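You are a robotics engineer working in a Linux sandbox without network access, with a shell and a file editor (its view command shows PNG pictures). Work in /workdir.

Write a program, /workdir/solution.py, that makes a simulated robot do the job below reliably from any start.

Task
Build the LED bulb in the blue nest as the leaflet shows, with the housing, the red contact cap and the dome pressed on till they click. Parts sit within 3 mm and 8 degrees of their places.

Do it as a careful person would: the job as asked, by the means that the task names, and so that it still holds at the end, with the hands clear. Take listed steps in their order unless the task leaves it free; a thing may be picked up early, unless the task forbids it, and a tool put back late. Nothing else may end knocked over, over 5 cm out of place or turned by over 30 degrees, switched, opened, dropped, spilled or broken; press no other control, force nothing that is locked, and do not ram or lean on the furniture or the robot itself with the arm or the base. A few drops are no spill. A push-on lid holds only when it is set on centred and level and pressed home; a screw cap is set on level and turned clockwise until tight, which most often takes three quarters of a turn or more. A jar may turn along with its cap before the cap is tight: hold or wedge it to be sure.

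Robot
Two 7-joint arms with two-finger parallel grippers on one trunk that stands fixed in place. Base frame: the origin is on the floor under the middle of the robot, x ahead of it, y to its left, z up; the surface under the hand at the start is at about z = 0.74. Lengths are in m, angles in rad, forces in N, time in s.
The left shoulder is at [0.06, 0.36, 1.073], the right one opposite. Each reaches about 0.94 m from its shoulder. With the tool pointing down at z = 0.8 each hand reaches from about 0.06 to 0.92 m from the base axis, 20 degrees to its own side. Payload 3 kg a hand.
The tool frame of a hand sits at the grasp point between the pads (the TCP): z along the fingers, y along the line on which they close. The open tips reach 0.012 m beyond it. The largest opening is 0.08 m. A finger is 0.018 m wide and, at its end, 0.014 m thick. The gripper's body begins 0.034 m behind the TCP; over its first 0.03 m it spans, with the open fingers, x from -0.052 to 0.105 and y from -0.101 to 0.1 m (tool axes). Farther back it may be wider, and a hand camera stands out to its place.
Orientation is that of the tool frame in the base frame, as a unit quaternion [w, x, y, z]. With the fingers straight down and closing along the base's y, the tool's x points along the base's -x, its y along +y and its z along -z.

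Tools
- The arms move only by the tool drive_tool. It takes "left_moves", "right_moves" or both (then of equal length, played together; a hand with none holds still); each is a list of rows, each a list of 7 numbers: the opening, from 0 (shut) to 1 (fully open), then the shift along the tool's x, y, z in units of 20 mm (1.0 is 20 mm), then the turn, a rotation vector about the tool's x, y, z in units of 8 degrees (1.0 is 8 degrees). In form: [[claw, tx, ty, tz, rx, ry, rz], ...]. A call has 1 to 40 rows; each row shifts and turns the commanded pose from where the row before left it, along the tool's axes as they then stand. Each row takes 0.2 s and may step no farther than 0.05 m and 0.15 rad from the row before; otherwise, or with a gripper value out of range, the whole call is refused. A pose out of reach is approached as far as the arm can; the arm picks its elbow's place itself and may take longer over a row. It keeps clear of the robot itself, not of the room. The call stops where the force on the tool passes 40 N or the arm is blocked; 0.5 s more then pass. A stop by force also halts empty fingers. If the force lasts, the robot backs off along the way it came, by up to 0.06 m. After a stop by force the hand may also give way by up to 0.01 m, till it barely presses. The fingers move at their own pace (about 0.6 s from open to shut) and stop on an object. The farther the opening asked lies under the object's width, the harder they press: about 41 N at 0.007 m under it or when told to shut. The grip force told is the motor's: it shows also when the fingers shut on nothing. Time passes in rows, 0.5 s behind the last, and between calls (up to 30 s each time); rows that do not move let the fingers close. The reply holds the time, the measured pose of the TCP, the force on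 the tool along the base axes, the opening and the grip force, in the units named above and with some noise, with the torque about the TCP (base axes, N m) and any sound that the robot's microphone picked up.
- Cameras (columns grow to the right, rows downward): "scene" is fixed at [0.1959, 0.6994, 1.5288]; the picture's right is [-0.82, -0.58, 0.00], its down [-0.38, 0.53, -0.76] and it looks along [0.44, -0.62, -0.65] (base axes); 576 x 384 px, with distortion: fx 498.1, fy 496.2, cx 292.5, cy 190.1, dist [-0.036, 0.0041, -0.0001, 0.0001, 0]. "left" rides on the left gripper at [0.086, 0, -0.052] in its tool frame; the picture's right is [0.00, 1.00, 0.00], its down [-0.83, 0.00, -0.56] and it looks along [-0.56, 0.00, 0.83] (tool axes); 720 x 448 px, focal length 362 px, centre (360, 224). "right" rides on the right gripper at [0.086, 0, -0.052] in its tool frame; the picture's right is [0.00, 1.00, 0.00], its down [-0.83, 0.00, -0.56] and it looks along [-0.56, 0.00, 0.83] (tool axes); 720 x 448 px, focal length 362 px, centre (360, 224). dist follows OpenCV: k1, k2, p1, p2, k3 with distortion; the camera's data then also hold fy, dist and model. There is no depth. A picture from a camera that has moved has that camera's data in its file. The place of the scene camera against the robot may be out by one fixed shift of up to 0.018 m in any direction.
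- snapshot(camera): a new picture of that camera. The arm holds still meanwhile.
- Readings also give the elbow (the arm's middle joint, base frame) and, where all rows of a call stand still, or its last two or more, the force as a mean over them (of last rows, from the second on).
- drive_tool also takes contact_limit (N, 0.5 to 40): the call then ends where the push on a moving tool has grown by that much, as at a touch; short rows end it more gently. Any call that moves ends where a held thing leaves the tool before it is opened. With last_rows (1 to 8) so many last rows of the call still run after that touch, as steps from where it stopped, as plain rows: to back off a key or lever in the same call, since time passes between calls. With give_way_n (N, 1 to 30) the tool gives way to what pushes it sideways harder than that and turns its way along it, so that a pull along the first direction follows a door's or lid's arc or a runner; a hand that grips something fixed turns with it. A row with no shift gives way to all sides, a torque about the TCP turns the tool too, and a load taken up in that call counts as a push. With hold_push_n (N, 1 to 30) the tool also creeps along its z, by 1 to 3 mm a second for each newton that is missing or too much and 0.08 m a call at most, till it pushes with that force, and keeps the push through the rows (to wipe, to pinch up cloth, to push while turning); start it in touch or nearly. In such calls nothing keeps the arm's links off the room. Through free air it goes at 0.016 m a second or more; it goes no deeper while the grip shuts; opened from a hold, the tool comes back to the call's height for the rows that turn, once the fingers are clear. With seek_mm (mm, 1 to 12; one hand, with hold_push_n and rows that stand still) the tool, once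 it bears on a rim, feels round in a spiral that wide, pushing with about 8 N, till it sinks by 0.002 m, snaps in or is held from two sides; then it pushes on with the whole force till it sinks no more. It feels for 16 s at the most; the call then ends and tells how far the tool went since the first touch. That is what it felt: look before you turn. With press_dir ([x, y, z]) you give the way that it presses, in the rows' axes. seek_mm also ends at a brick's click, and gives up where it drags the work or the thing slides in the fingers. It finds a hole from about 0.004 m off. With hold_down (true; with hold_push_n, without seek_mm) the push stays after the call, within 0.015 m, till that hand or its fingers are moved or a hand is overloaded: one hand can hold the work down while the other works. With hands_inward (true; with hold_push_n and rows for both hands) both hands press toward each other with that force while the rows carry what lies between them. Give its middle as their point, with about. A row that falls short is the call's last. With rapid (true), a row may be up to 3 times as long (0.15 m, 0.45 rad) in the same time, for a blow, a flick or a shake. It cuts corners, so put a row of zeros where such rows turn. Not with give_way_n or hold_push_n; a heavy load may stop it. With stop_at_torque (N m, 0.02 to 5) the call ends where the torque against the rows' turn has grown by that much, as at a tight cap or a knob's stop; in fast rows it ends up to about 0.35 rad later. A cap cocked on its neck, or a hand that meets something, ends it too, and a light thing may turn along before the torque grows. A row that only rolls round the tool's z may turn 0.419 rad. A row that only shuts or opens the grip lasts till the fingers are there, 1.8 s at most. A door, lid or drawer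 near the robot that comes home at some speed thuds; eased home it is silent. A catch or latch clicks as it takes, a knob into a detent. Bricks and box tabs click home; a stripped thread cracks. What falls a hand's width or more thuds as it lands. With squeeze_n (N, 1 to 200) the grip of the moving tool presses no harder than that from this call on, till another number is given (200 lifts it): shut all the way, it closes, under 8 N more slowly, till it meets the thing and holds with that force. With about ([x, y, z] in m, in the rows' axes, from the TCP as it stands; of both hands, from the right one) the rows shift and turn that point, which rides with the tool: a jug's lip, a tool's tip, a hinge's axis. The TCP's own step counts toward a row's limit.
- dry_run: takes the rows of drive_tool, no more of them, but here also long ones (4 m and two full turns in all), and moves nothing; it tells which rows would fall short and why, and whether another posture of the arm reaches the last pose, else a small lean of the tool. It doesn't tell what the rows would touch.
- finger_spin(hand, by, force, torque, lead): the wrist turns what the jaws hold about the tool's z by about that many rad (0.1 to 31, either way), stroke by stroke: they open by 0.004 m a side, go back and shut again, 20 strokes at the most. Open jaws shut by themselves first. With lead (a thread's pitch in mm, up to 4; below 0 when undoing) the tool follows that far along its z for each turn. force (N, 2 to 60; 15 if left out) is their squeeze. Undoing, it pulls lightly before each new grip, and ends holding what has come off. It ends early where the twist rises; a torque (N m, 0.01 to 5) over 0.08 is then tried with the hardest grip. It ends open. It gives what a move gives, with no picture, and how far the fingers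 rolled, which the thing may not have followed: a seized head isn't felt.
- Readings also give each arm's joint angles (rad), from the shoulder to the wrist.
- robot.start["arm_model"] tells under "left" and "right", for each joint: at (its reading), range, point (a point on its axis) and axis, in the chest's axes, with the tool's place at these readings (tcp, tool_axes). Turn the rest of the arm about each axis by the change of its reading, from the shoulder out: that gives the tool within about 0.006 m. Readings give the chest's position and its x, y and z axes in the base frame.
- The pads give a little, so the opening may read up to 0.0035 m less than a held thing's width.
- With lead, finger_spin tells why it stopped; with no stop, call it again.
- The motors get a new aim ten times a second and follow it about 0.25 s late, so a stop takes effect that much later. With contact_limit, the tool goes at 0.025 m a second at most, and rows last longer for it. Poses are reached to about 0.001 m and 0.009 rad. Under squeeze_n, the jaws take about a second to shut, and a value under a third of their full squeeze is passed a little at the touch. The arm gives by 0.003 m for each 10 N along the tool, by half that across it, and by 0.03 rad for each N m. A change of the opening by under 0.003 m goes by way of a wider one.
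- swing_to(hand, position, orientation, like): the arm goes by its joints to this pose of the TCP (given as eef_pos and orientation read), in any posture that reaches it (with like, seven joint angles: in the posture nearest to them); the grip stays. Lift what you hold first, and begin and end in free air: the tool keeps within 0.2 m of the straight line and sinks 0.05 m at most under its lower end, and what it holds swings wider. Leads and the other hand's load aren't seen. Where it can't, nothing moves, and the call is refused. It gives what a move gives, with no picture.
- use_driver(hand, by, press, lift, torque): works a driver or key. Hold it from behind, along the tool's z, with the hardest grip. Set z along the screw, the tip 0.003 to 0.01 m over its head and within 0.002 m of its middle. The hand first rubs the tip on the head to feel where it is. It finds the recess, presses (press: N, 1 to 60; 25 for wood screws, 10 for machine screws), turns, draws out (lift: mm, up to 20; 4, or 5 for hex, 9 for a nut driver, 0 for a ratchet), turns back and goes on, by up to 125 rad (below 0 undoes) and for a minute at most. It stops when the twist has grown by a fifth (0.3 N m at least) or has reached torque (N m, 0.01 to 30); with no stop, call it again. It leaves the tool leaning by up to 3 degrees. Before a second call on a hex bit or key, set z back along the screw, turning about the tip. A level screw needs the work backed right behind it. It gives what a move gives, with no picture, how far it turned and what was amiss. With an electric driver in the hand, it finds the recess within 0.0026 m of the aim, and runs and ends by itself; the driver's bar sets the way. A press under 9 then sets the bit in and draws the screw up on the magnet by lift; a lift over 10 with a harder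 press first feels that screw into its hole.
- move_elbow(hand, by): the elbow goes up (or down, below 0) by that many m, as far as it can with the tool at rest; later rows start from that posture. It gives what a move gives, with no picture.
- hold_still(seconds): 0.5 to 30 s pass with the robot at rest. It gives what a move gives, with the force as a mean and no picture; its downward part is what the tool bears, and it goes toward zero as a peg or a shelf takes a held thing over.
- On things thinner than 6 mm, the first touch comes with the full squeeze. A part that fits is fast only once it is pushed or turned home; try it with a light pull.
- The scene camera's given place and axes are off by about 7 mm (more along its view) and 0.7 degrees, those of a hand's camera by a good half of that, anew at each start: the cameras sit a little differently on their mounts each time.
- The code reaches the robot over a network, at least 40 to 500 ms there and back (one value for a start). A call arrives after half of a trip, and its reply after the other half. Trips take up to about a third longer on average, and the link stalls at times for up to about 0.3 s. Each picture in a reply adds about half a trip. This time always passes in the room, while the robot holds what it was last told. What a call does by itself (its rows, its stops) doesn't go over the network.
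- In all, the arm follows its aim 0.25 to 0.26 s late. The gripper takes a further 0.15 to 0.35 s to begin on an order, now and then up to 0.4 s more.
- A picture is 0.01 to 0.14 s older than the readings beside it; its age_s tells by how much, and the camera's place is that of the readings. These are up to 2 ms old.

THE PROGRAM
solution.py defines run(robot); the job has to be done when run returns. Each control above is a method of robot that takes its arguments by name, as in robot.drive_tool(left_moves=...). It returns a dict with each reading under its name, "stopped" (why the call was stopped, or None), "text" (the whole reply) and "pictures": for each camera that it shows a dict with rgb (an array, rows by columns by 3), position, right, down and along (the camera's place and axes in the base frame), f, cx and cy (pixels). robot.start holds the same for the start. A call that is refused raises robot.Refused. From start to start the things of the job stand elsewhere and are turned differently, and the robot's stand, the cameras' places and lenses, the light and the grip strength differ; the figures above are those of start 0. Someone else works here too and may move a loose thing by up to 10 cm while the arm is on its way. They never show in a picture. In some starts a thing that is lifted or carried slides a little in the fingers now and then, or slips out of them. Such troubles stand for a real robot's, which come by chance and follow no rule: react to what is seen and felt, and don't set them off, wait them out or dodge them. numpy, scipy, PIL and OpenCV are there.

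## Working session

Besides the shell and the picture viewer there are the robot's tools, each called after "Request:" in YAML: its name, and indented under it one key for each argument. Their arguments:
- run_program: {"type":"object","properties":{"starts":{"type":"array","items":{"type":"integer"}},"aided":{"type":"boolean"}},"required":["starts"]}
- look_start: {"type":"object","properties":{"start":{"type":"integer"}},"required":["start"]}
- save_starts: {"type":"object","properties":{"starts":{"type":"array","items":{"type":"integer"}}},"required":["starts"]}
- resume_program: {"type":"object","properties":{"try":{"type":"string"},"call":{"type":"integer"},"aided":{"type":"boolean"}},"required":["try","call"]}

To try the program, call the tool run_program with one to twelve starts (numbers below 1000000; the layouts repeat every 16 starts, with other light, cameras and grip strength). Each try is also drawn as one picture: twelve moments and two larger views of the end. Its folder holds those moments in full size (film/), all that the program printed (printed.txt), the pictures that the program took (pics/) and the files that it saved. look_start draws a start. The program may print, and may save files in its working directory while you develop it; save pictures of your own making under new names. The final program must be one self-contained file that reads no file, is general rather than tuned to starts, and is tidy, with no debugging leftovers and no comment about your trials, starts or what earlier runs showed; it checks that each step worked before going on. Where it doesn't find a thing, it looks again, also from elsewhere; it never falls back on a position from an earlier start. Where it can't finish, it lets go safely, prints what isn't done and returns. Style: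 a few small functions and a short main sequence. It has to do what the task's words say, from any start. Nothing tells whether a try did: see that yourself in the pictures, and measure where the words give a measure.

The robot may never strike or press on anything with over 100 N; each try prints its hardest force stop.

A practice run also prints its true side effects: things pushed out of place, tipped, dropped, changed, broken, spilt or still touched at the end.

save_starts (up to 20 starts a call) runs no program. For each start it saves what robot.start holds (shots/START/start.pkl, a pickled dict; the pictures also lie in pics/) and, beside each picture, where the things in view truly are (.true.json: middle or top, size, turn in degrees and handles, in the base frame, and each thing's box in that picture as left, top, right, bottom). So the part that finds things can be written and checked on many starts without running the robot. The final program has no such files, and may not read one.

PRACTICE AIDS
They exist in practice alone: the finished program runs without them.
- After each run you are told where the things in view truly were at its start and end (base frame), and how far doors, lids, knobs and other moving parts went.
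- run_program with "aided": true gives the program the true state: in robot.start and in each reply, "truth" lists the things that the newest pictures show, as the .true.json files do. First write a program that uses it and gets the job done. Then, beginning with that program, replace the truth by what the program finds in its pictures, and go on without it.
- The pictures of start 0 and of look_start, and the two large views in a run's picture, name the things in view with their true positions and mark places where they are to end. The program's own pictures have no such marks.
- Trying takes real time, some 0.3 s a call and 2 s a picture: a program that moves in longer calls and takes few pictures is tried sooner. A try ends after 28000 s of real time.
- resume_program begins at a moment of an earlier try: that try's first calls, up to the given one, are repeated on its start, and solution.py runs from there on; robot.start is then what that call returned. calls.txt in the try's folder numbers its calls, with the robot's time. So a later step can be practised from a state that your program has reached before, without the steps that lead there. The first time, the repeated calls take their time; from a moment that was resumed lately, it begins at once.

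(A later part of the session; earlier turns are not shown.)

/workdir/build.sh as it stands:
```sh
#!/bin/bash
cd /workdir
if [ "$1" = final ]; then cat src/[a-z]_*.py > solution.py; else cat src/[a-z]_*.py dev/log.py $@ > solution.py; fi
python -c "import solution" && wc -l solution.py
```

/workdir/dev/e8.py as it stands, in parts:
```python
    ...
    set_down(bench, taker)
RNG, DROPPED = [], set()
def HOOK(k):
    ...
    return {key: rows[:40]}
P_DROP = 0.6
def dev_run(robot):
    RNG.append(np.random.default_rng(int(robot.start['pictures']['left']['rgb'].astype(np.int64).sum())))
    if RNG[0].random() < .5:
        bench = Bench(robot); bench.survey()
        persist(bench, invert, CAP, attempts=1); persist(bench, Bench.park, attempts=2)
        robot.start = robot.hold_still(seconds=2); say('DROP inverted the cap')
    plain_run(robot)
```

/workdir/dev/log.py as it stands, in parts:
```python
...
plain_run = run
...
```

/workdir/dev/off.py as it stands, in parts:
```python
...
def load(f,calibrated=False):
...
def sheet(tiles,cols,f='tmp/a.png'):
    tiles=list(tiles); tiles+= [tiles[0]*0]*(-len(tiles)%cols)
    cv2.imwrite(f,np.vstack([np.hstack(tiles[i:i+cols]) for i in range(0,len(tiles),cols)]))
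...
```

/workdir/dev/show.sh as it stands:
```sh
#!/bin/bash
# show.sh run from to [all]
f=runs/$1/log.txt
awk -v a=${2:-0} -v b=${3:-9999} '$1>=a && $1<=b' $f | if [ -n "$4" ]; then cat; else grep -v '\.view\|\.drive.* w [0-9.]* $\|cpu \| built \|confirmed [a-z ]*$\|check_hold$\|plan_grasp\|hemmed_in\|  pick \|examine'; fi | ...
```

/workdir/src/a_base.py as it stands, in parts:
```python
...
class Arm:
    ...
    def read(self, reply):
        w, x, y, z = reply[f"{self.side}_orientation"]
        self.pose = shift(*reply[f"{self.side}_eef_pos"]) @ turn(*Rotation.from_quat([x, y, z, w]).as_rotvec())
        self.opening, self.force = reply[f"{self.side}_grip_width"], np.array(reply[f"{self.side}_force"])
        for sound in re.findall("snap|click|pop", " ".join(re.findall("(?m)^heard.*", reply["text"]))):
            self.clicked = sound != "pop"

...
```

Request:
run_program:
  starts: [243,244,245,246,247,248,249,250,251,252,253,255]
  aided: true

```text
start 243: the program ran to its end; ended at 592 s after 294 calls; force stops 0; side effects: none; picture: runs/030_start243/film.png
truly, at the start (base frame, m): screw shell middle [0.694, 0.032, 0.753], turned -114.0 degrees; driver middle [0.749, 0.055, 0.774], turned 104.0 degrees; heat sink middle [0.619, -0.014, 0.754], turned 61.0 degrees; diode board middle [0.61, -0.214, 0.759], turned -81.0 degrees; lamp housing middle [0.763, -0.068, 0.764], turned -37.0 degrees; contact cap middle [0.686, -0.231, 0.745], turned -2.0 degrees; opal dome middle [0.675, -0.371, 0.765], turned 56.0 degrees; pegged parts holder middle [0.615, -0.244, 0.75], turned -81.0 degrees; drilled parts holder middle [0.64, 0.26, 0.749], turned -90.0 degrees
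truly, at the end (base frame, m): screw shell middle [0.64, 0.05, 0.767], turned -111.0 degrees; driver middle [0.64, 0.049, 0.807], turned 106.0 degrees; heat sink middle [0.64, 0.049, 0.822], turned 23.0 degrees; lamp housing middle [0.64, 0.05, 0.795], turned -27.0 degrees; opal dome middle [0.64, 0.049, 0.834], turned 117.0 degrees; drilled parts holder middle [0.64, 0.26, 0.749], turned -90.0 degrees; pegged parts holder middle [0.615, -0.244, 0.75], turned -81.0 degrees
Setback: the screw shell is not where it was seen.
The bulb is built.

start 244: the program ran to its end; ended at 474 s after 251 calls; force stops 0; side effects: none; picture: runs/030_start244/film.png
truly, at the start (base frame, m): screw shell middle [0.586, 0.237, 0.753], turned -90.0 degrees; driver middle [0.624, 0.349, 0.774], turned -110.0 degrees; heat sink middle [0.615, -0.211, 0.748], turned -32.0 degrees; diode board middle [0.745, -0.137, 0.759], turned -90.0 degrees; lamp housing middle [0.855, 0.105, 0.764], turned -90.0 degrees; contact cap middle [0.668, 0.087, 0.745], turned -66.0 degrees; opal dome middle [0.768, -0.412, 0.761], turned 74.0 degrees; pegged parts holder middle [0.745, -0.167, 0.75], turned -90.0 degrees; drilled parts holder middle [0.74, 0.26, 0.749], turned -90.0 degrees
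truly, at the end (base frame, m): screw shell middle [0.74, 0.05, 0.767], turned -99.0 degrees; heat sink middle [0.74, 0.05, 0.822], turned -16.0 degrees; diode board middle [0.74, 0.05, 0.831], turned -75.0 degrees; lamp housing middle [0.74, 0.05, 0.795], turned -98.0 degrees; contact cap middle [0.74, 0.05, 0.841], turned -104.0 degrees; opal dome middle [0.74, 0.05, 0.834], turned 105.0 degrees; drilled parts holder middle [0.74, 0.26, 0.749], turned -90.0 degrees
The bulb is built.

start 245: the program ran to its end; ended at 486 s after 272 calls; force stops 0; side effects: none; picture: runs/030_start245/film.png
truly, at the start (base frame, m): screw shell middle [0.579, 0.239, 0.753], turned 71.0 degrees; driver middle [0.748, 0.07, 0.774], turned -178.0 degrees; heat sink middle [0.742, 0.012, 0.748], turned 152.0 degrees; diode board middle [0.557, -0.106, 0.759], turned -79.0 degrees; lamp housing middle [0.487, 0.447, 0.764], turned -84.0 degrees; contact cap middle [0.596, 0.048, 0.749], turned -66.0 degrees; opal dome middle [0.729, -0.201, 0.761], turned 81.0 degrees; drilled parts holder middle [0.64, 0.31, 0.749], turned -90.0 degrees; pegged parts holder middle [0.563, -0.135, 0.75], turned -79.0 degrees; leaflet middle [0.9, 0.167, 0.873], turned -87.0 degrees
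truly, at the end (base frame, m): screw shell middle [0.64, 0.1, 0.767], turned 58.0 degrees; heat sink middle [0.639, 0.101, 0.822], turned 140.0 degrees; diode board middle [0.639, 0.101, 0.831], turned -70.0 degrees; lamp housing middle [0.64, 0.1, 0.795], turned -125.0 degrees; contact cap middle [0.639, 0.1, 0.841], turned -161.0 degrees; opal dome middle [0.64, 0.1, 0.834], turned 101.0 degrees; drilled parts holder middle [0.64, 0.31, 0.749], turned -90.0 degrees; pegged parts holder middle [0.563, -0.135, 0.75], turned -79.0 degrees
Setback: the contact cap needs a better grip.
The bulb is built.

start 246: the program ran to its end; ended at 427 s after 246 calls; force stops 0; side effects: none; picture: runs/030_start246/film.png
truly, at the start (base frame, m): screw shell middle [0.531, 0.074, 0.753], turned -161.0 degrees; driver middle [0.734, -0.215, 0.774], turned -102.0 degrees; heat sink middle [0.751, 0.013, 0.748], turned -91.0 degrees; diode board middle [0.535, -0.258, 0.759], turned -81.0 degrees; lamp housing middle [0.531, -0.089, 0.764], turned -93.0 degrees; contact cap middle [0.734, -0.107, 0.745], turned 138.0 degrees; opal dome middle [0.715, -0.335, 0.761], turned 147.0 degrees; pegged parts holder middle [0.54, -0.287, 0.75], turned -81.0 degrees; drilled parts holder middle [0.64, 0.16, 0.749], turned -90.0 degrees; leaflet middle [0.942, -0.065, 0.873], turned -82.0 degrees
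truly, at the end (base frame, m): screw shell middle [0.64, -0.05, 0.767], turned -165.0 degrees; driver middle [0.64, -0.05, 0.807], turned -90.0 degrees; heat sink middle [0.64, -0.05, 0.822], turned -95.0 degrees; lamp housing middle [0.64, -0.05, 0.795], turned -96.0 degrees; contact cap middle [0.64, -0.05, 0.841], turned 152.0 degrees; opal dome middle [0.64, -0.05, 0.834], turned 175.0 degrees; pegged parts holder middle [0.54, -0.287, 0.75], turned -81.0 degrees; drilled parts holder middle [0.64, 0.16, 0.749], turned -90.0 degrees
The bulb is built.

start 247: the program ran to its end; ended at 559 s after 282 calls; force stops 0; side effects: none; picture: runs/030_start247/film.png
truly, at the start (base frame, m): screw shell middle [0.569, 0.186, 0.753], turned 19.0 degrees; driver middle [0.763, 0.068, 0.774], turned 112.0 degrees; heat sink middle [0.65, -0.476, 0.748], turned 177.0 degrees; diode board middle [0.618, -0.255, 0.759], turned -88.0 degrees; lamp housing middle [0.778, -0.092, 0.764], turned 22.0 degrees; contact cap middle [0.618, -0.102, 0.745], turned -107.0 degrees; opal dome middle [0.752, -0.314, 0.761], turned 135.0 degrees; pegged parts holder middle [0.619, -0.285, 0.75], turned -88.0 degrees; drilled parts holder middle [0.69, 0.16, 0.749], turned -90.0 degrees
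truly, at the end (base frame, m): screw shell middle [0.69, -0.05, 0.767], turned 2.0 degrees; driver middle [0.69, -0.05, 0.807], turned 109.0 degrees; diode board middle [0.69, -0.049, 0.831], turned -80.0 degrees; lamp housing middle [0.69, -0.05, 0.795], turned 34.0 degrees; contact cap middle [0.69, -0.05, 0.841], turned -109.0 degrees; opal dome middle [0.69, -0.05, 0.834], turned 146.0 degrees; pegged parts holder middle [0.619, -0.285, 0.75], turned -88.0 degrees
Setback: the dome needs a better grip.
The bulb is built.

start 248: the program ran to its end; ended at 494 s after 255 calls; force stops 0; side effects: none; picture: runs/030_start248/film.png
truly, at the start (base frame, m): screw shell middle [0.566, -0.072, 0.753], turned -59.0 degrees; driver middle [0.658, 0.029, 0.774], turned -126.0 degrees; heat sink middle [0.626, -0.481, 0.748], turned 99.0 degrees; diode board middle [0.637, -0.236, 0.759], turned -88.0 degrees; lamp housing middle [0.552, 0.202, 0.764], turned 108.0 degrees; contact cap middle [0.714, 0.029, 0.745], turned 105.0 degrees; opal dome middle [0.516, -0.212, 0.761], turned 10.0 degrees; drilled parts holder middle [0.64, 0.16, 0.749], turned -90.0 degrees; pegged parts holder middle [0.638, -0.266, 0.75], turned -88.0 degrees; leaflet middle [0.943, 0.0, 0.873], turned -91.0 degrees
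truly, at the end (base frame, m): screw shell middle [0.64, -0.05, 0.767], turned -61.0 degrees; heat sink middle [0.64, -0.05, 0.822], turned 143.0 degrees; diode board middle [0.64, -0.05, 0.831], turned -75.0 degrees; lamp housing middle [0.64, -0.05, 0.795], turned 89.0 degrees; contact cap middle [0.64, -0.049, 0.841], turned 70.0 degrees; opal dome middle [0.64, -0.05, 0.834], turned 23.0 degrees; pegged parts holder middle [0.638, -0.266, 0.75], turned -88.0 degrees; drilled parts holder middle [0.64, 0.16, 0.749], turned -90.0 degrees
The bulb is built.

start 249: the program ran to its end; ended at 548 s after 302 calls; force stops 0; side effects: none; picture: runs/030_start249/film.png
truly, at the start (base frame, m): screw shell middle [0.644, 0.294, 0.753], turned -2.0 degrees; driver middle [0.492, 0.032, 0.774], turned -7.0 degrees; heat sink middle [0.46, -0.15, 0.748], turned 113.0 degrees; diode board middle [0.614, -0.23, 0.759], turned -83.0 degrees; lamp housing middle [0.74, 0.193, 0.764], turned 28.0 degrees; contact cap middle [0.517, -0.022, 0.745], turned -125.0 degrees; opal dome middle [0.519, -0.363, 0.761], turned 114.0 degrees; drilled parts holder middle [0.59, 0.16, 0.749], turned -90.0 degrees; pegged parts holder middle [0.618, -0.259, 0.75], turned -83.0 degrees; leaflet middle [0.83, -0.125, 0.873], turned -104.0 degrees
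truly, at the end (base frame, m): screw shell middle [0.59, -0.05, 0.767], turned -40.0 degrees; driver middle [0.59, -0.05, 0.807], turned -3.0 degrees; heat sink middle [0.59, -0.05, 0.822], turned 113.0 degrees; lamp housing middle [0.59, -0.05, 0.795], turned 5.0 degrees; contact cap middle [0.59, -0.05, 0.841], turned -126.0 degrees; opal dome middle [0.59, -0.05, 0.834], turned 145.0 degrees; pegged parts holder middle [0.618, -0.259, 0.75], turned -83.0 degrees; drilled parts holder middle [0.59, 0.16, 0.749], turned -90.0 degrees
Setback: the driver has slipped out of the fingers.
The bulb is built.

start 250: the program ran to its end; ended at 493 s after 269 calls; force stops 0; side effects: none; picture: runs/030_start250/film.png
truly, at the start (base frame, m): screw shell middle [0.77, 0.161, 0.753], turned -46.0 degrees; driver middle [0.777, 0.113, 0.774], turned 56.0 degrees; heat sink middle [0.616, -0.109, 0.755], turned -142.0 degrees; diode board middle [0.594, -0.288, 0.759], turned -76.0 degrees; lamp housing middle [0.519, 0.122, 0.764], turned -10.0 degrees; contact cap middle [0.734, -0.282, 0.745], turned 27.0 degrees; opal dome middle [0.475, -0.377, 0.761], turned 82.0 degrees; pegged parts holder middle [0.601, -0.317, 0.75], turned -76.0 degrees; drilled parts holder middle [0.577, 0.124, 0.749], turned -69.0 degrees
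truly, at the end (base frame, m): screw shell middle [0.64, -0.05, 0.767], turned -36.0 degrees; driver middle [0.64, -0.05, 0.807], turned 36.0 degrees; heat sink middle [0.64, -0.05, 0.822], turned 173.0 degrees; lamp housing middle [0.64, -0.05, 0.795], turned -14.0 degrees; contact cap middle [0.64, -0.05, 0.841], turned 32.0 degrees; opal dome middle [0.64, -0.051, 0.834], turned 110.0 degrees; pegged parts holder middle [0.601, -0.317, 0.75], turned -76.0 degrees
The bulb is built.

start 251: the program ran to its end; ended at 572 s after 293 calls; force stops 0; side effects: none; picture: runs/030_start251/film.png
truly, at the start (base frame, m): screw shell middle [0.634, 0.064, 0.753], turned 147.0 degrees; driver middle [0.521, -0.163, 0.774], turned 70.0 degrees; heat sink middle [0.534, -0.29, 0.748], turned 64.0 degrees; diode board middle [0.659, -0.208, 0.759], turned -80.0 degrees; lamp housing middle [0.713, 0.055, 0.764], turned -121.0 degrees; contact cap middle [0.704, -0.054, 0.745], turned -125.0 degrees; opal dome middle [0.645, -0.433, 0.761], turned 172.0 degrees; pegged parts holder middle [0.665, -0.238, 0.75], turned -80.0 degrees; drilled parts holder middle [0.64, 0.21, 0.749], turned -90.0 degrees
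truly, at the end (base frame, m): screw shell middle [0.64, 0.0, 0.767], turned 144.0 degrees; heat sink middle [0.641, -0.001, 0.822], turned 80.0 degrees; diode board middle [0.641, -0.001, 0.831], turned -63.0 degrees; lamp housing middle [0.64, 0.0, 0.795], turned -123.0 degrees; contact cap middle [0.64, 0.0, 0.841], turned -94.0 degrees; opal dome middle [0.64, 0.0, 0.834], turned -138.0 degrees; drilled parts holder middle [0.64, 0.21, 0.749], turned -90.0 degrees; pegged parts holder middle [0.665, -0.238, 0.75], turned -80.0 degrees
Setback: the dome is not where it was seen.
The bulb is built.

start 252: the program ran to its end; ended at 545 s after 296 calls; force stops 0; side effects: none; picture: runs/030_start252/film.png
truly, at the start (base frame, m): screw shell middle [0.661, -0.116, 0.753], turned -14.0 degrees; driver middle [0.626, -0.068, 0.774], turned -53.0 degrees; heat sink middle [0.847, -0.024, 0.748], turned 66.0 degrees; diode board middle [0.802, -0.293, 0.759], turned -72.0 degrees; lamp housing middle [0.597, 0.229, 0.764], turned -158.0 degrees; contact cap middle [0.745, -0.005, 0.755], turned -62.0 degrees; opal dome middle [0.631, -0.179, 0.761], turned 92.0 degrees; drilled parts holder middle [0.74, 0.16, 0.749], turned -90.0 degrees; pegged parts holder middle [0.811, -0.321, 0.75], turned -72.0 degrees
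truly, at the end (base frame, m): screw shell middle [0.74, -0.05, 0.767], turned 25.0 degrees; lamp housing middle [0.74, -0.05, 0.795], turned -176.0 degrees; contact cap middle [0.74, -0.05, 0.841], turned -110.0 degrees; opal dome middle [0.74, -0.05, 0.834], turned 101.0 degrees
The bulb is built.

start 253: the program ran to its end; ended at 486 s after 241 calls; force stops 0; side effects: none; picture: runs/030_start253/film.png
truly, at the start (base frame, m): screw shell middle [0.723, 0.368, 0.753], turned -169.0 degrees; driver middle [0.75, 0.234, 0.774], turned 11.0 degrees; heat sink middle [0.706, 0.059, 0.748], turned 127.0 degrees; diode board middle [0.64, -0.11, 0.759], turned -90.0 degrees; lamp housing middle [0.533, 0.173, 0.764], turned 142.0 degrees; contact cap middle [0.623, -0.344, 0.745], turned 20.0 degrees; opal dome middle [0.437, -0.23, 0.761], turned -104.0 degrees; drilled parts holder middle [0.64, 0.31, 0.749], turned -90.0 degrees; pegged parts holder middle [0.64, -0.14, 0.75], turned -90.0 degrees; leaflet middle [0.917, 0.046, 0.873], turned -77.0 degrees
truly, at the end (base frame, m): screw shell middle [0.64, 0.1, 0.767], turned 167.0 degrees; driver middle [0.64, 0.1, 0.807], turned 1.0 degrees; heat sink middle [0.639, 0.1, 0.822], turned 87.0 degrees; diode board middle [0.639, 0.1, 0.831], turned -82.0 degrees; lamp housing middle [0.64, 0.1, 0.795], turned 133.0 degrees; opal dome middle [0.64, 0.1, 0.834], turned -81.0 degrees; drilled parts holder middle [0.64, 0.31, 0.749], turned -90.0 degrees
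The bulb is built.

start 255: the program ran to its end; ended at 456 s after 250 calls; force stops 0; side effects: none; picture: runs/030_start255/film.png
truly, at the start (base frame, m): screw shell middle [0.82, 0.289, 0.753], turned 42.0 degrees; driver middle [0.609, 0.054, 0.774], turned 163.0 degrees; heat sink middle [0.596, -0.056, 0.748], turned -46.0 degrees; diode board middle [0.772, -0.202, 0.759], turned -73.0 degrees; lamp housing middle [0.835, 0.363, 0.764], turned -46.0 degrees; contact cap middle [0.741, -0.049, 0.745], turned 13.0 degrees; opal dome middle [0.822, -0.381, 0.765], turned 83.0 degrees; pegged parts holder middle [0.781, -0.231, 0.75], turned -73.0 degrees; drilled parts holder middle [0.74, 0.26, 0.749], turned -90.0 degrees
truly, at the end (base frame, m): screw shell middle [0.74, 0.05, 0.767], turned -13.0 degrees; driver middle [0.74, 0.05, 0.807], turned 169.0 degrees; heat sink middle [0.74, 0.049, 0.822], turned -25.0 degrees; lamp housing middle [0.74, 0.05, 0.795], turned -70.0 degrees; contact cap middle [0.74, 0.05, 0.841], turned -1.0 degrees; opal dome middle [0.74, 0.05, 0.834], turned 132.0 degrees; drilled parts holder middle [0.74, 0.26, 0.749], turned -90.0 degrees
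The bulb is built.
```

```bash
cd /workdir; python dev/sum.py 030 | cut -c1-520
```

```text
030_start243 | snaps 3 | 61 screw shell match [0.0] | 61 ERR screw screw shell -87.6 26.8 0.4 | 61 ! screw shell is not where it was seen
030_start244 | snaps 3
030_start245 | snaps 3 | 201 cost 56.0 left yaw 23 skew 70 roll 0 gap 8 tips 7.1 direct False | 209 ! contact cap needs a better grip | 209 set_down
030_start246 | snaps 3
030_start247 | snaps 3 | 230 slide dome 0.0 -5.2 | 230 ! dome needs a better grip | 230 set_down | 266 lean 3.9/4 | 266 straighten
030_start248 | snaps 3
030_start249 | snaps 3 | 129 stopped in row 9 (right hand): the held thing left the tool; the comma | 129 ! driver out | 260 slide contact cap -2.2 -0.2
030_start250 | snaps 3 | 136 lean 3.5/4 | 136 straighten
030_start251 | snaps 3 | 231 dome match [0.01] | 231 ERR dome  dome -64.7 29.5 0.9 | 231 ! dome is not where it was seen
030_start252 | snaps 3 | 54 YES | 60 cost 20.6 right yaw 165 skew 30 roll 0 gap 8 tips 7.9 | 68 set_down | 73 YES | 85 set_down
030_start253 | snaps 3 | 93 slide housing 0.0 5.0
030_start255 | snaps 3
```

```bash
cd /workdir && dev/show.sh 030_start247 220 283 all | grep -v 'cpu\|\.view\| built \|move_\|examine\|plan_grasp' | cut -c1-150 | head -64; dev/show.sh 030_start250 118 137 all | grep -v 'cpu\|\.view\| built \|move_\|examine\|plan_grasp' | cut -c1-150
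```

```text
220 dome at [752.5 -314.1 760.7] tilt 0.9 ERR [0.5 -0.1 -0.3] tt 0 age 0 match [1.0]
221 cost 0.0 right yaw -0 skew -0 roll 0 gap 8 tips 1.8 direct True
222 . r 7 [752.2 -314.8 806.] F [-0.5 0. -0.4] w 71.2 
224 dome at [752.4 -313.9 760.9] tilt 0.0 ERR [0.4 0.1 -0.1] tt 0 age 0 match [1.0]
225 . r 12 {4} [752.2 -314.1 760.8] F [0.6 -0.7 -0.6] w 71.2 
226 . r 3 {4} [752.7 -313.7 754.6] F [0.3 0.8 -0.5] w 71.2 
227 . r 1 [752.6 -313.7 754.2] F [1. 0. -0.3] w 54.1 
227 held [0.2 0. 13.9] axis [-0. 0.] dome at [752.4 -313.7 761.2] tilt 0.1 ERR [0.4 0.3 0.2] tt 0 age 3
227 insert
228 . r 22 [690.1 -49.7 867.7] F [-1.2 0.7 -0.1] w 53.5 
230 check_hold
230 held [0.2 0. 8.7] axis [-0.5 0.] dome at [690.1 -49.9 880.2] tilt 0.4 ERR [0.1 0.1 0.2] tt 0 age 0
230 TROUBLE the dome needs a better grip
230 set_down
232 . r 18 [499.7 -2.1 765.2] F [0.5 0.3 -0.3] w 53.5 
233 . r 14 {3} [499.7 -1.8 752.5] F [0.4 -0.2 0.2] w 53.5 stopped in row 14 TOUCH
234 . r 1 [499.7 -1.9 752.5] F [-0.8 -0.7 -0.8] w 70.6 
235 . r 10 [498.9 -1.8 802.6] F [1. 0.9 0.] w 70.6 
235 build_in dome
235 check_stack dome
236 . r 12 [685.8 -47.8 935.] F [0.7 -0.3 0.1] w 70.6 
239 . r 12 [689. -53.2 935.7] F [0. -0.2 0.] w 70.6 
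241 lean [-0.1 -0.2] tt 0
241 pick dome
242 . r 13 [495.9 -1.7 845.4] F [-0.3 0.2 0.7] w 70.6 
244 dome at [499.5 -1.7 760.9] tilt 0.4 ERR [-0.5 0.3 -0.1] tt 0 age 0 match [1.0]
245 cost 0.0 right yaw 45 skew -0 roll 0 gap 8 tips 1.8 direct True
246 . r 8 [500.3 -1.5 806.1] F [0.4 -0.5 -0.8] w 70.6 
248 dome at [499.5 -1.5 761.1] tilt 0.0 ERR [-0.5 0.5 0.1] tt 0 age 0 match [1.0]
249 . r 12 {4} [499.8 -1.4 760.3] F [-0.2 1.3 -0.1] w 70.6 
250 . r 3 {4} [499.8 -1.4 754.2] F [-0.7 -1.3 0.] w 70.6 
251 . r 1 [499.9 -1.4 754.3] F [-0.2 0.6 -0.1] w 54.0 
251 held [0.4 0. 14.] axis [-0.1 0.] dome at [499.6 -1.6 761.2] tilt 0.0 ERR [-0.4 0.4 0.2] tt 0 age 3
251 insert
252 . r 19 [690.9 -50.8 868.2] F [0.4 0. -0.6] w 54.0 
254 check_hold
254 held [0.4 0. 13.6] axis [-0.7 0.] dome at [690.5 -50.5 875.9] tilt 0.7 ERR [0.5 0.5 -0.1] tt 1 age 0
255 . r 11 {4} [690.4 -50.1 835.5] F [0. -0.7 -0.9] w 54.0 
256 . r 5 {6} [690.3 -50.1 830.9] F [-0.5 -0.2 -0.5] w 54.0 
256 press_home
257 . r 7 {6} [691. -50.7 827.2] F [-0.3 0.3 1.2] w 54.0 stopped in row 7 TOUCH heard: snap
258 .rest [-0.1 0.5 0.2] [-0.3 -0.4 0.5]
259 . r 1 [691.1 -50.7 827.2] F [-0.1 0.1 0.3] w 63.0 
260 . r 10 [689.6 -50.3 871.] F [0.4 -0.3 -0.5] w 63.0 
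260 check_stack dome
261 . r 8 [686. -49.6 935.7] F [0. -0.3 -0.1] w 63.0 
264 . r 12 [688.8 -52.8 936.] F [-0.3 -0.2 0.3] w 63.0 
266 lean [0.9 -3.8] tt 4
266 seated dome True [0.2 0.2 0.6] tilt 1.0 clicked True
266 lean [1.2 -3.6] tt 4
266 straighten
267 cost 3.3 right yaw 19 skew -0 roll 4 gap 8 tips 9.3 direct True
268 . r 9 [692.5 -56.6 878.8] F [0.8 0. 0.1] w 71.2 
269 . r 10 {4} [691.7 -54.9 840.4] F [0.9 0.9 -0.4] w 71.2 
270 . r 2 {4} [691.5 -53.7 835.] F [0.1 -0.1 0.8] w 71.2 
271 . r 1 [691.6 -53.6 835.1] F [0.6 -0.2 0.9] w 53.9 
272 . r 2 {4} [690. -49.8 834.7] F [-0.6 1. 0.4] w 53.9 
273 . r 1 [690. -49.8 834.8] F [-0.5 0.4 -0.7] w 58.8 
274 . r 8 [689.5 -50. 871.7] F [0.1 -0.3 -0.1] w 58.8 
275 . r 7 [686.1 -49.3 935.4] F [-0.3 0.3 0.5] w 58.8 
278 . r 12 [688.6 -53.3 935.4] F [0.1 0.1 -1.1] w 58.8 
280 lean [0.3 0.2] tt 0
281 . r 12 [470.2 -440.5 1050.8] F [0.4 0.5 0.] w 58.8 
118 . l 2 {4} [777.2 112.3 800.3] F [-0.3 -0.3 0.7] w 23.9 
119 . l 1 [777.4 112.3 800.6] F [0.8 -1. 0.3] w 7.2 
119 held [0.4 0. 60.3] axis [-0. 0.] driver at [777. 112.4 774.3] tilt 0.0 ERR [0. -0.6 0.3] tt 0 age 3
119 insert
120 . l 17 [639.3 -49.7 890.] F [1.3 -0.2 0.3] w 7.2 
122 check_hold
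122 held [-0.7 0. 62.] axis [-1.6 0.] driver at [640.4 -50.4 861.8] tilt 2.0 ERR [1.4 -1.4 -1.2] tt 1 age 0
123 . l 11 {4} [638.4 -48.2 855.7] F [0.4 0.1 0.6] w 7.2 
124 . l 1 {4} [638.3 -47.8 856.7] F [0. -0.8 0.4] w 7.2 
125 . l 1 {4} [637.6 -49.2 856.8] F [0.6 0.1 0.] w 7.2 
126 . l 5 {6} [638.7 -49.1 851.9] F [-1.2 -0.2 -0.3] w 7.2 
126 press_home
127 . l 20 {6} [637.2 -48.3 834.5] F [2. -0.6 3.3] w 7.2 
128 .rest [2.4 -1.3 4.] [-0.6 -0.7 0.6]
129 . l 1 [637.2 -48.3 834.6] F [-0.3 0.5 -0.3] w 16.4 
130 . l 5 [635.8 -48.6 856.1] F [0.5 -0.3 -0.1] w 16.4 
130 check_stack driver
131 . l 8 [638.6 -47.1 921.2] F [0.4 0.2 -0.3] w 16.4 
134 . l 12 [635.2 -49.6 921.1] F [-0.2 0.2 0.3] w 16.4 
136 lean [-2.9 2.] tt 4
136 seated driver True [-0.5 0.5 1.3] tilt 0.0 clicked False
136 lean [-2.9 2.] tt 4
136 build_in heat sink
136 straighten
137 . l 14 [471.7 440.9 1050.1] F [1.3 -0.3 0.4] w 16.4 
```

```bash
cd /workdir && python - <<'EOF'
s=open('dev/e8.py').read()
s=s[s.index('RNG, DROPPED'):s.index('    if RNG[0].random() < .5')]+'    plain_run(robot)\n'
open('dev/e11.py','w').write(s.replace('P_DROP = 0.6','P_DROP = 0.5'))
EOF
./build.sh dev/e11.py
```

```text
1419 solution.py
```

Request:
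run_program:
  starts: [256,257,258,259,260,261,262,263,264,265,266,267]
  aided: true

```text
start 256: the program ran to its end; ended at 849 s after 396 calls; force stops 0; side effects: none; picture: runs/031_start256/film.png
truly, at the start (base frame, m): screw shell middle [0.716, 0.197, 0.753], turned 103.0 degrees; driver middle [0.739, 0.478, 0.774], turned 54.0 degrees; heat sink middle [0.608, -0.116, 0.753], turned 177.0 degrees; diode board middle [0.661, -0.063, 0.759], turned -95.0 degrees; lamp housing middle [0.519, 0.163, 0.764], turned 130.0 degrees; contact cap middle [0.582, 0.075, 0.745], turned 51.0 degrees; opal dome middle [0.478, -0.244, 0.761], turned 114.0 degrees; pegged parts holder middle [0.658, -0.093, 0.75], turned -95.0 degrees; drilled parts holder middle [0.64, 0.36, 0.749], turned -90.0 degrees
truly, at the end (base frame, m): opal dome middle [0.64, 0.15, 0.834], turned 121.0 degrees; drilled parts holder middle [0.64, 0.36, 0.749], turned -90.0 degrees
Setback: the driver has slipped out of the fingers.
Setback: the contact cap has slipped out of the fingers.
Setback: the dome has slipped out of the fingers.
The bulb is built.

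start 257: the program ran to its end; ended at 921 s after 494 calls; force stops 0; side effects: none; picture: runs/031_start257/film.png
truly, at the start (base frame, m): screw shell middle [0.537, -0.031, 0.752], turned 98.0 degrees; driver middle [0.6, -0.097, 0.774], turned -36.0 degrees; heat sink middle [0.462, 0.023, 0.748], turned 148.0 degrees; diode board middle [0.492, -0.174, 0.759], turned -93.0 degrees; lamp housing middle [0.452, 0.228, 0.764], turned 149.0 degrees; contact cap middle [0.693, -0.019, 0.745], turned 50.0 degrees; opal dome middle [0.634, -0.25, 0.761], turned 38.0 degrees; drilled parts holder middle [0.59, 0.21, 0.749], turned -90.0 degrees; pegged parts holder middle [0.49, -0.204, 0.75], turned -93.0 degrees; leaflet middle [0.837, 0.096, 0.873], turned -87.0 degrees
truly, at the end (base frame, m): screw shell middle [0.59, 0.0, 0.767], turned -80.0 degrees; heat sink middle [0.59, 0.0, 0.822], turned 117.0 degrees; diode board middle [0.589, 0.0, 0.831], turned -113.0 degrees; lamp housing middle [0.59, 0.0, 0.795], turned 141.0 degrees; contact cap middle [0.59, 0.0, 0.841], turned 92.0 degrees; opal dome middle [0.59, 0.0, 0.834], turned 58.0 degrees; pegged parts holder middle [0.49, -0.204, 0.75], turned -93.0 degrees; drilled parts holder middle [0.59, 0.21, 0.749], turned -90.0 degrees
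Setback: the screw shell has slipped out of the fingers.
Setback: the screw shell needs a better grip.
Setback: the housing has slipped out of the fingers.
Setback: the heat sink has slipped out of the fingers.
Setback: the diode board has slipped out of the fingers.
The bulb is built.

start 258: the program ran to its end; ended at 583 s after 336 calls; force stops 0; side effects: none; picture: runs/031_start258/film.png
truly, at the start (base frame, m): screw shell middle [0.688, 0.236, 0.753], turned -139.0 degrees; driver middle [0.472, 0.38, 0.774], turned 139.0 degrees; heat sink middle [0.703, -0.139, 0.748], turned 21.0 degrees; diode board middle [0.59, -0.11, 0.759], turned -90.0 degrees; lamp housing middle [0.393, 0.193, 0.764], turned 173.0 degrees; contact cap middle [0.763, -0.245, 0.745], turned 95.0 degrees; opal dome middle [0.481, -0.134, 0.761], turned 64.0 degrees; drilled parts holder middle [0.59, 0.31, 0.749], turned -90.0 degrees; pegged parts holder middle [0.59, -0.14, 0.75], turned -90.0 degrees; leaflet middle [0.871, 0.143, 0.873], turned -75.0 degrees
truly, at the end (base frame, m): screw shell middle [0.59, 0.1, 0.767], turned -150.0 degrees; driver middle [0.59, 0.1, 0.807], turned 113.0 degrees; heat sink middle [0.59, 0.099, 0.822], turned 31.0 degrees; diode board middle [0.59, 0.099, 0.831], turned -79.0 degrees; lamp housing middle [0.59, 0.1, 0.795], turned 178.0 degrees; contact cap middle [0.59, 0.099, 0.841], turned 119.0 degrees; opal dome middle [0.59, 0.099, 0.834], turned 75.0 degrees; drilled parts holder middle [0.59, 0.31, 0.749], turned -90.0 degrees; pegged parts holder middle [0.59, -0.14, 0.75], turned -90.0 degrees
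Setback: the housing has slipped out of the fingers.
Setback: the heat sink is not where it was seen.
The bulb is built.

start 259: the program ran to its end; ended at 830 s after 455 calls; force stops 0; side effects: none; picture: runs/031_start259/film.png
truly, at the start (base frame, m): screw shell middle [0.694, 0.032, 0.753], turned -114.0 degrees; driver middle [0.749, 0.056, 0.774], turned 104.0 degrees; heat sink middle [0.619, -0.014, 0.754], turned 61.0 degrees; diode board middle [0.61, -0.214, 0.759], turned -81.0 degrees; lamp housing middle [0.763, -0.068, 0.764], turned -37.0 degrees; contact cap middle [0.686, -0.231, 0.745], turned -2.0 degrees; opal dome middle [0.675, -0.371, 0.765], turned 56.0 degrees; drilled parts holder middle [0.64, 0.26, 0.749], turned -90.0 degrees; pegged parts holder middle [0.615, -0.244, 0.75], turned -81.0 degrees; leaflet middle [0.925, 0.04, 0.873], turned -92.0 degrees
truly, at the end (base frame, m): screw shell middle [0.64, 0.05, 0.767], turned -159.0 degrees; driver middle [0.64, 0.05, 0.807], turned 108.0 degrees; heat sink middle [0.64, 0.05, 0.822], turned 22.0 degrees; diode board middle [0.641, 0.049, 0.831], turned -61.0 degrees; lamp housing middle [0.64, 0.05, 0.795], turned -58.0 degrees; contact cap middle [0.64, 0.05, 0.841], turned 34.0 degrees; opal dome middle [0.64, 0.05, 0.834], turned 123.0 degrees; drilled parts holder middle [0.64, 0.26, 0.749], turned -90.0 degrees; pegged parts holder middle [0.615, -0.244, 0.75], turned -81.0 degrees
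Setback: the screw shell has slipped out of the fingers.
Setback: the housing is not where it was seen.
Setback: the housing has slipped out of the fingers.
Setback: the contact cap has slipped out of the fingers.
The bulb is built.

start 260: the program ran to its end; ended at 1318 s after 669 calls; force stops 0; side effects: none; picture: runs/031_start260/film.png
truly, at the start (base frame, m): screw shell middle [0.586, 0.237, 0.753], turned -90.0 degrees; driver middle [0.624, 0.349, 0.774], turned -110.0 degrees; heat sink middle [0.615, -0.211, 0.748], turned -32.0 degrees; diode board middle [0.745, -0.138, 0.759], turned -90.0 degrees; lamp housing middle [0.855, 0.105, 0.764], turned -90.0 degrees; contact cap middle [0.668, 0.087, 0.745], turned -66.0 degrees; opal dome middle [0.768, -0.412, 0.761], turned 74.0 degrees; pegged parts holder middle [0.745, -0.168, 0.75], turned -90.0 degrees; drilled parts holder middle [0.74, 0.26, 0.749], turned -90.0 degrees
truly, at the end (base frame, m): screw shell middle [0.74, 0.05, 0.767], turned -115.0 degrees; driver middle [0.74, 0.05, 0.807], turned -156.0 degrees; heat sink middle [0.74, 0.05, 0.822], turned -21.0 degrees; diode board middle [0.743, -0.024, 0.75], turned -80.0 degrees; lamp housing middle [0.74, 0.05, 0.795], turned -98.0 degrees; contact cap middle [0.668, 0.087, 0.745], turned -66.0 degrees; opal dome middle [0.768, -0.412, 0.761], turned 74.0 degrees; drilled parts holder middle [0.74, 0.26, 0.749], turned -90.0 degrees
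Setback: the screw shell has slipped out of the fingers.
Setback: the driver has slipped out of the fingers.
Setback: the driver has slipped out of the fingers.
Setback: the heat sink has slipped out of the fingers.
Setback: the diode board has slipped out of the fingers.
Setback: there is no way to grip the diode board.
Setback: there is no way to grip the diode board.
Setback: there is no way to grip the diode board.
Setback: there is no way to grip the diode board.
Setback: there is no way to grip the diode board.
Setback: there is no way to grip the diode board.
Setback: there is no way to grip the diode board.
Setback: there is no way to grip the diode board.
Setback: there is no way to grip the diode board.
Not done: diode board, contact cap, dome not built in.

start 261: the program ran to its end; ended at 1096 s after 549 calls; force stops 0; side effects: none; picture: runs/031_start261/film.png
truly, at the start (base frame, m): screw shell middle [0.579, 0.239, 0.753], turned 71.0 degrees; driver middle [0.748, 0.07, 0.774], turned -178.0 degrees; heat sink middle [0.742, 0.011, 0.748], turned 152.0 degrees; diode board middle [0.557, -0.106, 0.759], turned -79.0 degrees; lamp housing middle [0.487, 0.447, 0.764], turned -84.0 degrees; contact cap middle [0.596, 0.048, 0.749], turned -66.0 degrees; opal dome middle [0.729, -0.201, 0.761], turned 81.0 degrees; pegged parts holder middle [0.563, -0.136, 0.75], turned -79.0 degrees; drilled parts holder middle [0.64, 0.31, 0.749], turned -90.0 degrees
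truly, at the end (base frame, m): screw shell middle [0.64, 0.1, 0.767], turned 53.0 degrees; heat sink middle [0.639, 0.1, 0.822], turned 113.0 degrees; diode board middle [0.639, 0.1, 0.831], turned -157.0 degrees; lamp housing middle [0.64, 0.1, 0.795], turned -124.0 degrees; contact cap middle [0.639, 0.1, 0.841], turned -14.0 degrees; opal dome middle [0.64, 0.1, 0.834], turned 115.0 degrees; drilled parts holder middle [0.64, 0.31, 0.749], turned -90.0 degrees; pegged parts holder middle [0.563, -0.136, 0.75], turned -79.0 degrees
Setback: the screw shell has slipped out of the fingers.
Setback: the screw shell is not where it was seen.
Setback: the heat sink has slipped out of the fingers.
Setback: the diode board has slipped out of the fingers.
Setback: the contact cap needs a better grip.
Setback: the contact cap has slipped out of the fingers.
Setback: the dome has slipped out of the fingers.
The bulb is built.

start 262: the program ran to its end; ended at 673 s after 349 calls; force stops 0; side effects: none; picture: runs/031_start262/film.png
truly, at the start (base frame, m): screw shell middle [0.531, 0.074, 0.753], turned -161.0 degrees; driver middle [0.734, -0.215, 0.774], turned -102.0 degrees; heat sink middle [0.751, 0.013, 0.748], turned -91.0 degrees; diode board middle [0.535, -0.258, 0.759], turned -81.0 degrees; lamp housing middle [0.531, -0.089, 0.764], turned -93.0 degrees; contact cap middle [0.734, -0.107, 0.745], turned 138.0 degrees; opal dome middle [0.715, -0.335, 0.761], turned 147.0 degrees; pegged parts holder middle [0.54, -0.287, 0.75], turned -81.0 degrees; drilled parts holder middle [0.64, 0.16, 0.749], turned -90.0 degrees
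truly, at the end (base frame, m): screw shell middle [0.64, -0.05, 0.767], turned -166.0 degrees; heat sink middle [0.64, -0.05, 0.822], turned -95.0 degrees; diode board middle [0.64, -0.05, 0.831], turned -55.0 degrees; lamp housing middle [0.64, -0.05, 0.795], turned -94.0 degrees; contact cap middle [0.64, -0.05, 0.841], turned 153.0 degrees; opal dome middle [0.64, -0.05, 0.834], turned 160.0 degrees; pegged parts holder middle [0.54, -0.287, 0.75], turned -81.0 degrees; drilled parts holder middle [0.64, 0.16, 0.749], turned -90.0 degrees
Setback: the diode board has slipped out of the fingers.
Setback: the dome has slipped out of the fingers.
The bulb is built.

start 263: the program ran to its end; ended at 657 s after 366 calls; force stops 0; side effects: none; picture: runs/031_start263/film.png
truly, at the start (base frame, m): screw shell middle [0.569, 0.186, 0.753], turned 19.0 degrees; driver middle [0.763, 0.068, 0.774], turned 112.0 degrees; heat sink middle [0.65, -0.476, 0.748], turned 177.0 degrees; diode board middle [0.618, -0.254, 0.759], turned -88.0 degrees; lamp housing middle [0.778, -0.092, 0.764], turned 22.0 degrees; contact cap middle [0.618, -0.102, 0.745], turned -107.0 degrees; opal dome middle [0.752, -0.314, 0.761], turned 135.0 degrees; pegged parts holder middle [0.619, -0.284, 0.75], turned -88.0 degrees; drilled parts holder middle [0.69, 0.16, 0.749], turned -90.0 degrees
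truly, at the end (base frame, m): screw shell middle [0.69, -0.05, 0.767], turned 0.0 degrees; driver middle [0.69, -0.05, 0.807], turned 108.0 degrees; heat sink middle [0.69, -0.05, 0.822], turned 128.0 degrees; diode board middle [0.69, -0.049, 0.831], turned -78.0 degrees; lamp housing middle [0.69, -0.05, 0.795], turned 153.0 degrees; contact cap middle [0.689, -0.049, 0.841], turned -110.0 degrees; opal dome middle [0.69, -0.05, 0.834], turned 161.0 degrees; pegged parts holder middle [0.619, -0.284, 0.75], turned -88.0 degrees
Setback: the housing has slipped out of the fingers.
Setback: the heat sink has slipped out of the fingers.
The bulb is built.

start 264: the program ran to its end; ended at 1145 s after 646 calls; force stops 0; side effects: none; picture: runs/031_start264/film.png
truly, at the start (base frame, m): screw shell middle [0.566, -0.072, 0.753], turned -59.0 degrees; driver middle [0.658, 0.029, 0.774], turned -126.0 degrees; heat sink middle [0.626, -0.481, 0.748], turned 99.0 degrees; diode board middle [0.637, -0.236, 0.759], turned -88.0 degrees; lamp housing middle [0.552, 0.202, 0.764], turned 108.0 degrees; contact cap middle [0.714, 0.029, 0.745], turned 105.0 degrees; opal dome middle [0.516, -0.212, 0.761], turned 10.0 degrees; drilled parts holder middle [0.64, 0.16, 0.749], turned -90.0 degrees; pegged parts holder middle [0.638, -0.266, 0.75], turned -88.0 degrees; leaflet middle [0.943, 0.0, 0.873], turned -91.0 degrees
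truly, at the end (base frame, m): screw shell middle [0.64, -0.05, 0.767], turned -59.0 degrees; lamp housing middle [0.64, -0.05, 0.795], turned 105.0 degrees; opal dome middle [0.64, -0.05, 0.834], turned -28.0 degrees; pegged parts holder middle [0.638, -0.266, 0.75], turned -88.0 degrees; drilled parts holder middle [0.64, 0.16, 0.749], turned -90.0 degrees
Setback: the housing has slipped out of the fingers.
Setback: the driver has slipped out of the fingers.
Setback: the heat sink has slipped out of the fingers.
Setback: the diode board has slipped out of the fingers.
Setback: the contact cap is not where it was seen.
Setback: the contact cap has slipped out of the fingers.
Setback: the dome has slipped out of the fingers.
The bulb is built.

start 265: the program ran to its end; ended at 859 s after 480 calls; force stops 0; side effects: none; picture: runs/031_start265/film.png
truly, at the start (base frame, m): screw shell middle [0.644, 0.294, 0.753], turned -2.0 degrees; driver middle [0.492, 0.032, 0.774], turned -7.0 degrees; heat sink middle [0.46, -0.15, 0.748], turned 113.0 degrees; diode board middle [0.614, -0.23, 0.759], turned -83.0 degrees; lamp housing middle [0.74, 0.193, 0.764], turned 28.0 degrees; contact cap middle [0.517, -0.022, 0.745], turned -125.0 degrees; opal dome middle [0.519, -0.363, 0.761], turned 114.0 degrees; drilled parts holder middle [0.59, 0.16, 0.749], turned -90.0 degrees; pegged parts holder middle [0.618, -0.259, 0.75], turned -83.0 degrees
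truly, at the end (base frame, m): screw shell middle [0.59, -0.05, 0.767], turned 6.0 degrees; lamp housing middle [0.59, -0.05, 0.795], turned 3.0 degrees; opal dome middle [0.59, -0.05, 0.834], turned 145.0 degrees; pegged parts holder middle [0.618, -0.259, 0.75], turned -83.0 degrees; drilled parts holder middle [0.59, 0.16, 0.749], turned -90.0 degrees
Setback: the screw shell has slipped out of the fingers.
Setback: the housing has slipped out of the fingers.
Setback: the driver has slipped out of the fingers.
Setback: the diode board has slipped out of the fingers.
Setback: there is no way to grip the dome.
Setback: the dome has slipped out of the fingers.
The bulb is built.

start 266: the program ran to its end; ended at 1028 s after 460 calls; force stops 0; side effects: none; picture: runs/031_start266/film.png
truly, at the start (base frame, m): screw shell middle [0.77, 0.161, 0.753], turned -46.0 degrees; driver middle [0.777, 0.113, 0.774], turned 56.0 degrees; heat sink middle [0.616, -0.109, 0.755], turned -142.0 degrees; diode board middle [0.594, -0.288, 0.759], turned -76.0 degrees; lamp housing middle [0.519, 0.122, 0.764], turned -10.0 degrees; contact cap middle [0.734, -0.282, 0.745], turned 27.0 degrees; opal dome middle [0.475, -0.377, 0.761], turned 82.0 degrees; drilled parts holder middle [0.577, 0.124, 0.749], turned -69.0 degrees; pegged parts holder middle [0.601, -0.317, 0.75], turned -76.0 degrees
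truly, at the end (base frame, m): screw shell middle [0.64, -0.05, 0.767], turned -36.0 degrees; driver middle [0.64, -0.05, 0.807], turned 34.0 degrees; heat sink middle [0.64, -0.05, 0.822], turned 113.0 degrees; lamp housing middle [0.64, -0.05, 0.795], turned 120.0 degrees; opal dome middle [0.64, -0.05, 0.834], turned 110.0 degrees; pegged parts holder middle [0.601, -0.317, 0.75], turned -76.0 degrees
Setback: the housing has slipped out of the fingers.
Setback: the driver has slipped out of the fingers.
Setback: the heat sink has slipped out of the fingers.
Setback: the diode board has slipped out of the fingers.
The bulb is built.

start 267: the program ran to its end; ended at 1604 s after 633 calls; force stops 0; side effects: none; picture: runs/031_start267/film.png
truly, at the start (base frame, m): screw shell middle [0.634, 0.064, 0.753], turned 147.0 degrees; driver middle [0.521, -0.163, 0.774], turned 70.0 degrees; heat sink middle [0.534, -0.29, 0.748], turned 64.0 degrees; diode board middle [0.659, -0.208, 0.759], turned -80.0 degrees; lamp housing middle [0.713, 0.055, 0.764], turned -121.0 degrees; contact cap middle [0.704, -0.054, 0.745], turned -125.0 degrees; opal dome middle [0.645, -0.432, 0.761], turned 172.0 degrees; drilled parts holder middle [0.64, 0.21, 0.749], turned -90.0 degrees; pegged parts holder middle [0.665, -0.237, 0.75], turned -80.0 degrees; leaflet middle [0.911, 0.028, 0.873], turned -103.0 degrees
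truly, at the end (base frame, m): screw shell middle [0.64, 0.0, 0.767], turned 148.0 degrees; driver middle [0.637, -0.006, 0.807], turned 76.0 degrees; heat sink middle [0.631, -0.021, 0.831], turned -162.0 degrees; diode board middle [0.659, -0.208, 0.759], turned -80.0 degrees; lamp housing middle [0.638, -0.004, 0.795], turned -119.0 degrees; contact cap middle [0.704, -0.054, 0.745], turned -125.0 degrees; opal dome middle [0.645, -0.432, 0.761], turned 172.0 degrees; pegged parts holder middle [0.665, -0.237, 0.75], turned -80.0 degrees; drilled parts holder middle [0.64, 0.21, 0.749], turned -90.0 degrees
Setback: the heat sink has slipped out of the fingers.
Setback: the fingers do not get round the housing.
Setback: the fingers do not get round the housing.
Setback: the heat sink is not in sight.
Setback: the fingers do not get round the housing.
Setback: the fingers do not get round the housing.
Setback: the heat sink is not in sight.
Setback: the fingers do not get round the housing.
Setback: the fingers do not get round the housing.
Setback: the heat sink is not in sight.
Setback: the fingers do not get round the housing.
Setback: the fingers do not get round the housing.
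Setback: the heat sink is not in sight.
Setback: the fingers do not get round the housing.
Setback: the fingers do not get round the housing.
Setback: the heat sink is not in sight.
Setback: the fingers do not get round the housing.
Setback: the fingers do not get round the housing.
Setback: the heat sink is not where it was seen.
Setback: the fingers do not get round the housing.
Setback: the fingers do not get round the housing.
Setback: the heat sink is not in sight.
Setback: the fingers do not get round the housing.
Setback: the fingers do not get round the housing.
Setback: the heat sink is not in sight.
Setback: the fingers do not get round the housing.
Setback: the fingers do not get round the housing.
Setback: the heat sink is not in sight.
Not done: heat sink, diode board, contact cap, dome not built in.
```

```bash
cd /workdir; grep -h 'diode board at' runs/031_start260/log.txt | tail -2 | cut -c1-170; n=$(grep -m1 'DROP heat' runs/031_start267/log.txt | awk '{print $1}'); dev/show.sh 031_start267 $((n)) $((n+62)) | grep -v 'cpu\|\.view\|move_' | cut -c1-160 | head -40; grep -n -B6 'no way to grip the dome' runs/031_start265/log.txt | cut -c1-160
cat > dev/t29.py <<'EOF'
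exec(open('/workdir/dev/off.py').read())
arms,V=load('runs/031_start260/views.pkl',True)
sel=[v for v in V if 'examine:diode' in v.tag][-2:]
arms,V=load('runs/031_start267/views.pkl',True)
sel+=[v for v in V if 'check_stack:heat' in v.tag][:2]
sheet([v.rgb[::-1,::-1,::-1][40:400,160:560] for v in sel],4)
EOF
python dev/t29.py
```

```text
 661 1289.4   diode board at [743.  -25.5 744. ] tilt 164.1 ERR [-0.  -1.5 -6. ] true tilt 16 age 0
 667 1308.4    diode board at [743.3 -23.6 750.1] tilt 15.8 ERR [0.3 0.4 0.1] true tilt 16 age 0 match [0.9, 0.91]
150 held [-0.1 0. 16.2] axis [-0. 0.] heat sink at [534.4 -290. 748.8] tilt 0.1 ERR [0.4 0. 0.8] tt 0 age 3
150 insert
150 DROP heat sink row 20 of 22
151 TROUBLE the heat sink has slipped out of the fingers
151 build_in heat sink
151 check_stack heat sink
157 lean [-1.7 -5.9] tt 6
157 straighten
158 cost 0.3 right yaw 44 skew 0 roll 3 gap 8 tips 29.0 direct True
160 . r 7 {4} [639.8 -5.4 821.3] F [-0.1 -0.6 0.6] w 68.5 stopped in row 7 TOUCH
161 . r 4 {4} [639.1 -4.3 821.1] F [0.2 -0.2 0.3] w 68.5 stopped in row 3 TOUCH
162 TROUBLE the fingers do not get round the housing
162 straighten
168 lean [-2.9 -5.9] tt 7
169 cost 0.3 right yaw 64 skew 0 roll 0 gap 8 tips 29.0 direct True
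171 . r 7 {4} [637.1 -6. 821.] F [0.3 -0.2 0.5] w 68.5 stopped in row 7 TOUCH
172 . r 4 {4} [636.3 -5.2 821.1] F [0.9 -0.6 1.3] w 68.5 stopped in row 3 TOUCH
173 TROUBLE the fingers do not get round the housing
173 survey
201 dome at [644.7 -432.5 762.4] tilt 3.0 ERR [-0.3 -0.5 1.4] tt 0 age 0
201 contact cap at [704.6 -54.2 746.2] tilt 3.1 ERR [0.6 -0.2 1.2] tt 0 age 0
201 diode board at [659.3 -208.1 759.6] tilt 1.5 ERR [0.3 -0.1 0.6] tt 0 age 0
201 TROUBLE the heat sink is not in sight
201 build_in heat sink
201 check_stack heat sink
209 lean [-3.8 -6.9] tt 8
209 straighten
212 cost 0.6 right yaw 16 skew 0 roll 6 gap 8 tips 29.0 direct True
524- 392  695.8    .view 87
525- 393  699.1    .drive r 12  [ 518.  -365.3  841.1] F [-0.1 -0.5 -0.2] w 26.1 
526- 395  700.2    .view 88
527- 395  700.2    dome at [ 570.6 -325.3  730.9] tilt 132.2 ERR [ 73.6 -47.3 -30.1] true tilt 0 age 0 match [0.72, 0.42]
528- 395  700.2    cpu 6
529- 395  700.2   plan_grasp dome
530: 395  700.2    TROUBLE there is no way to grip the dome
```

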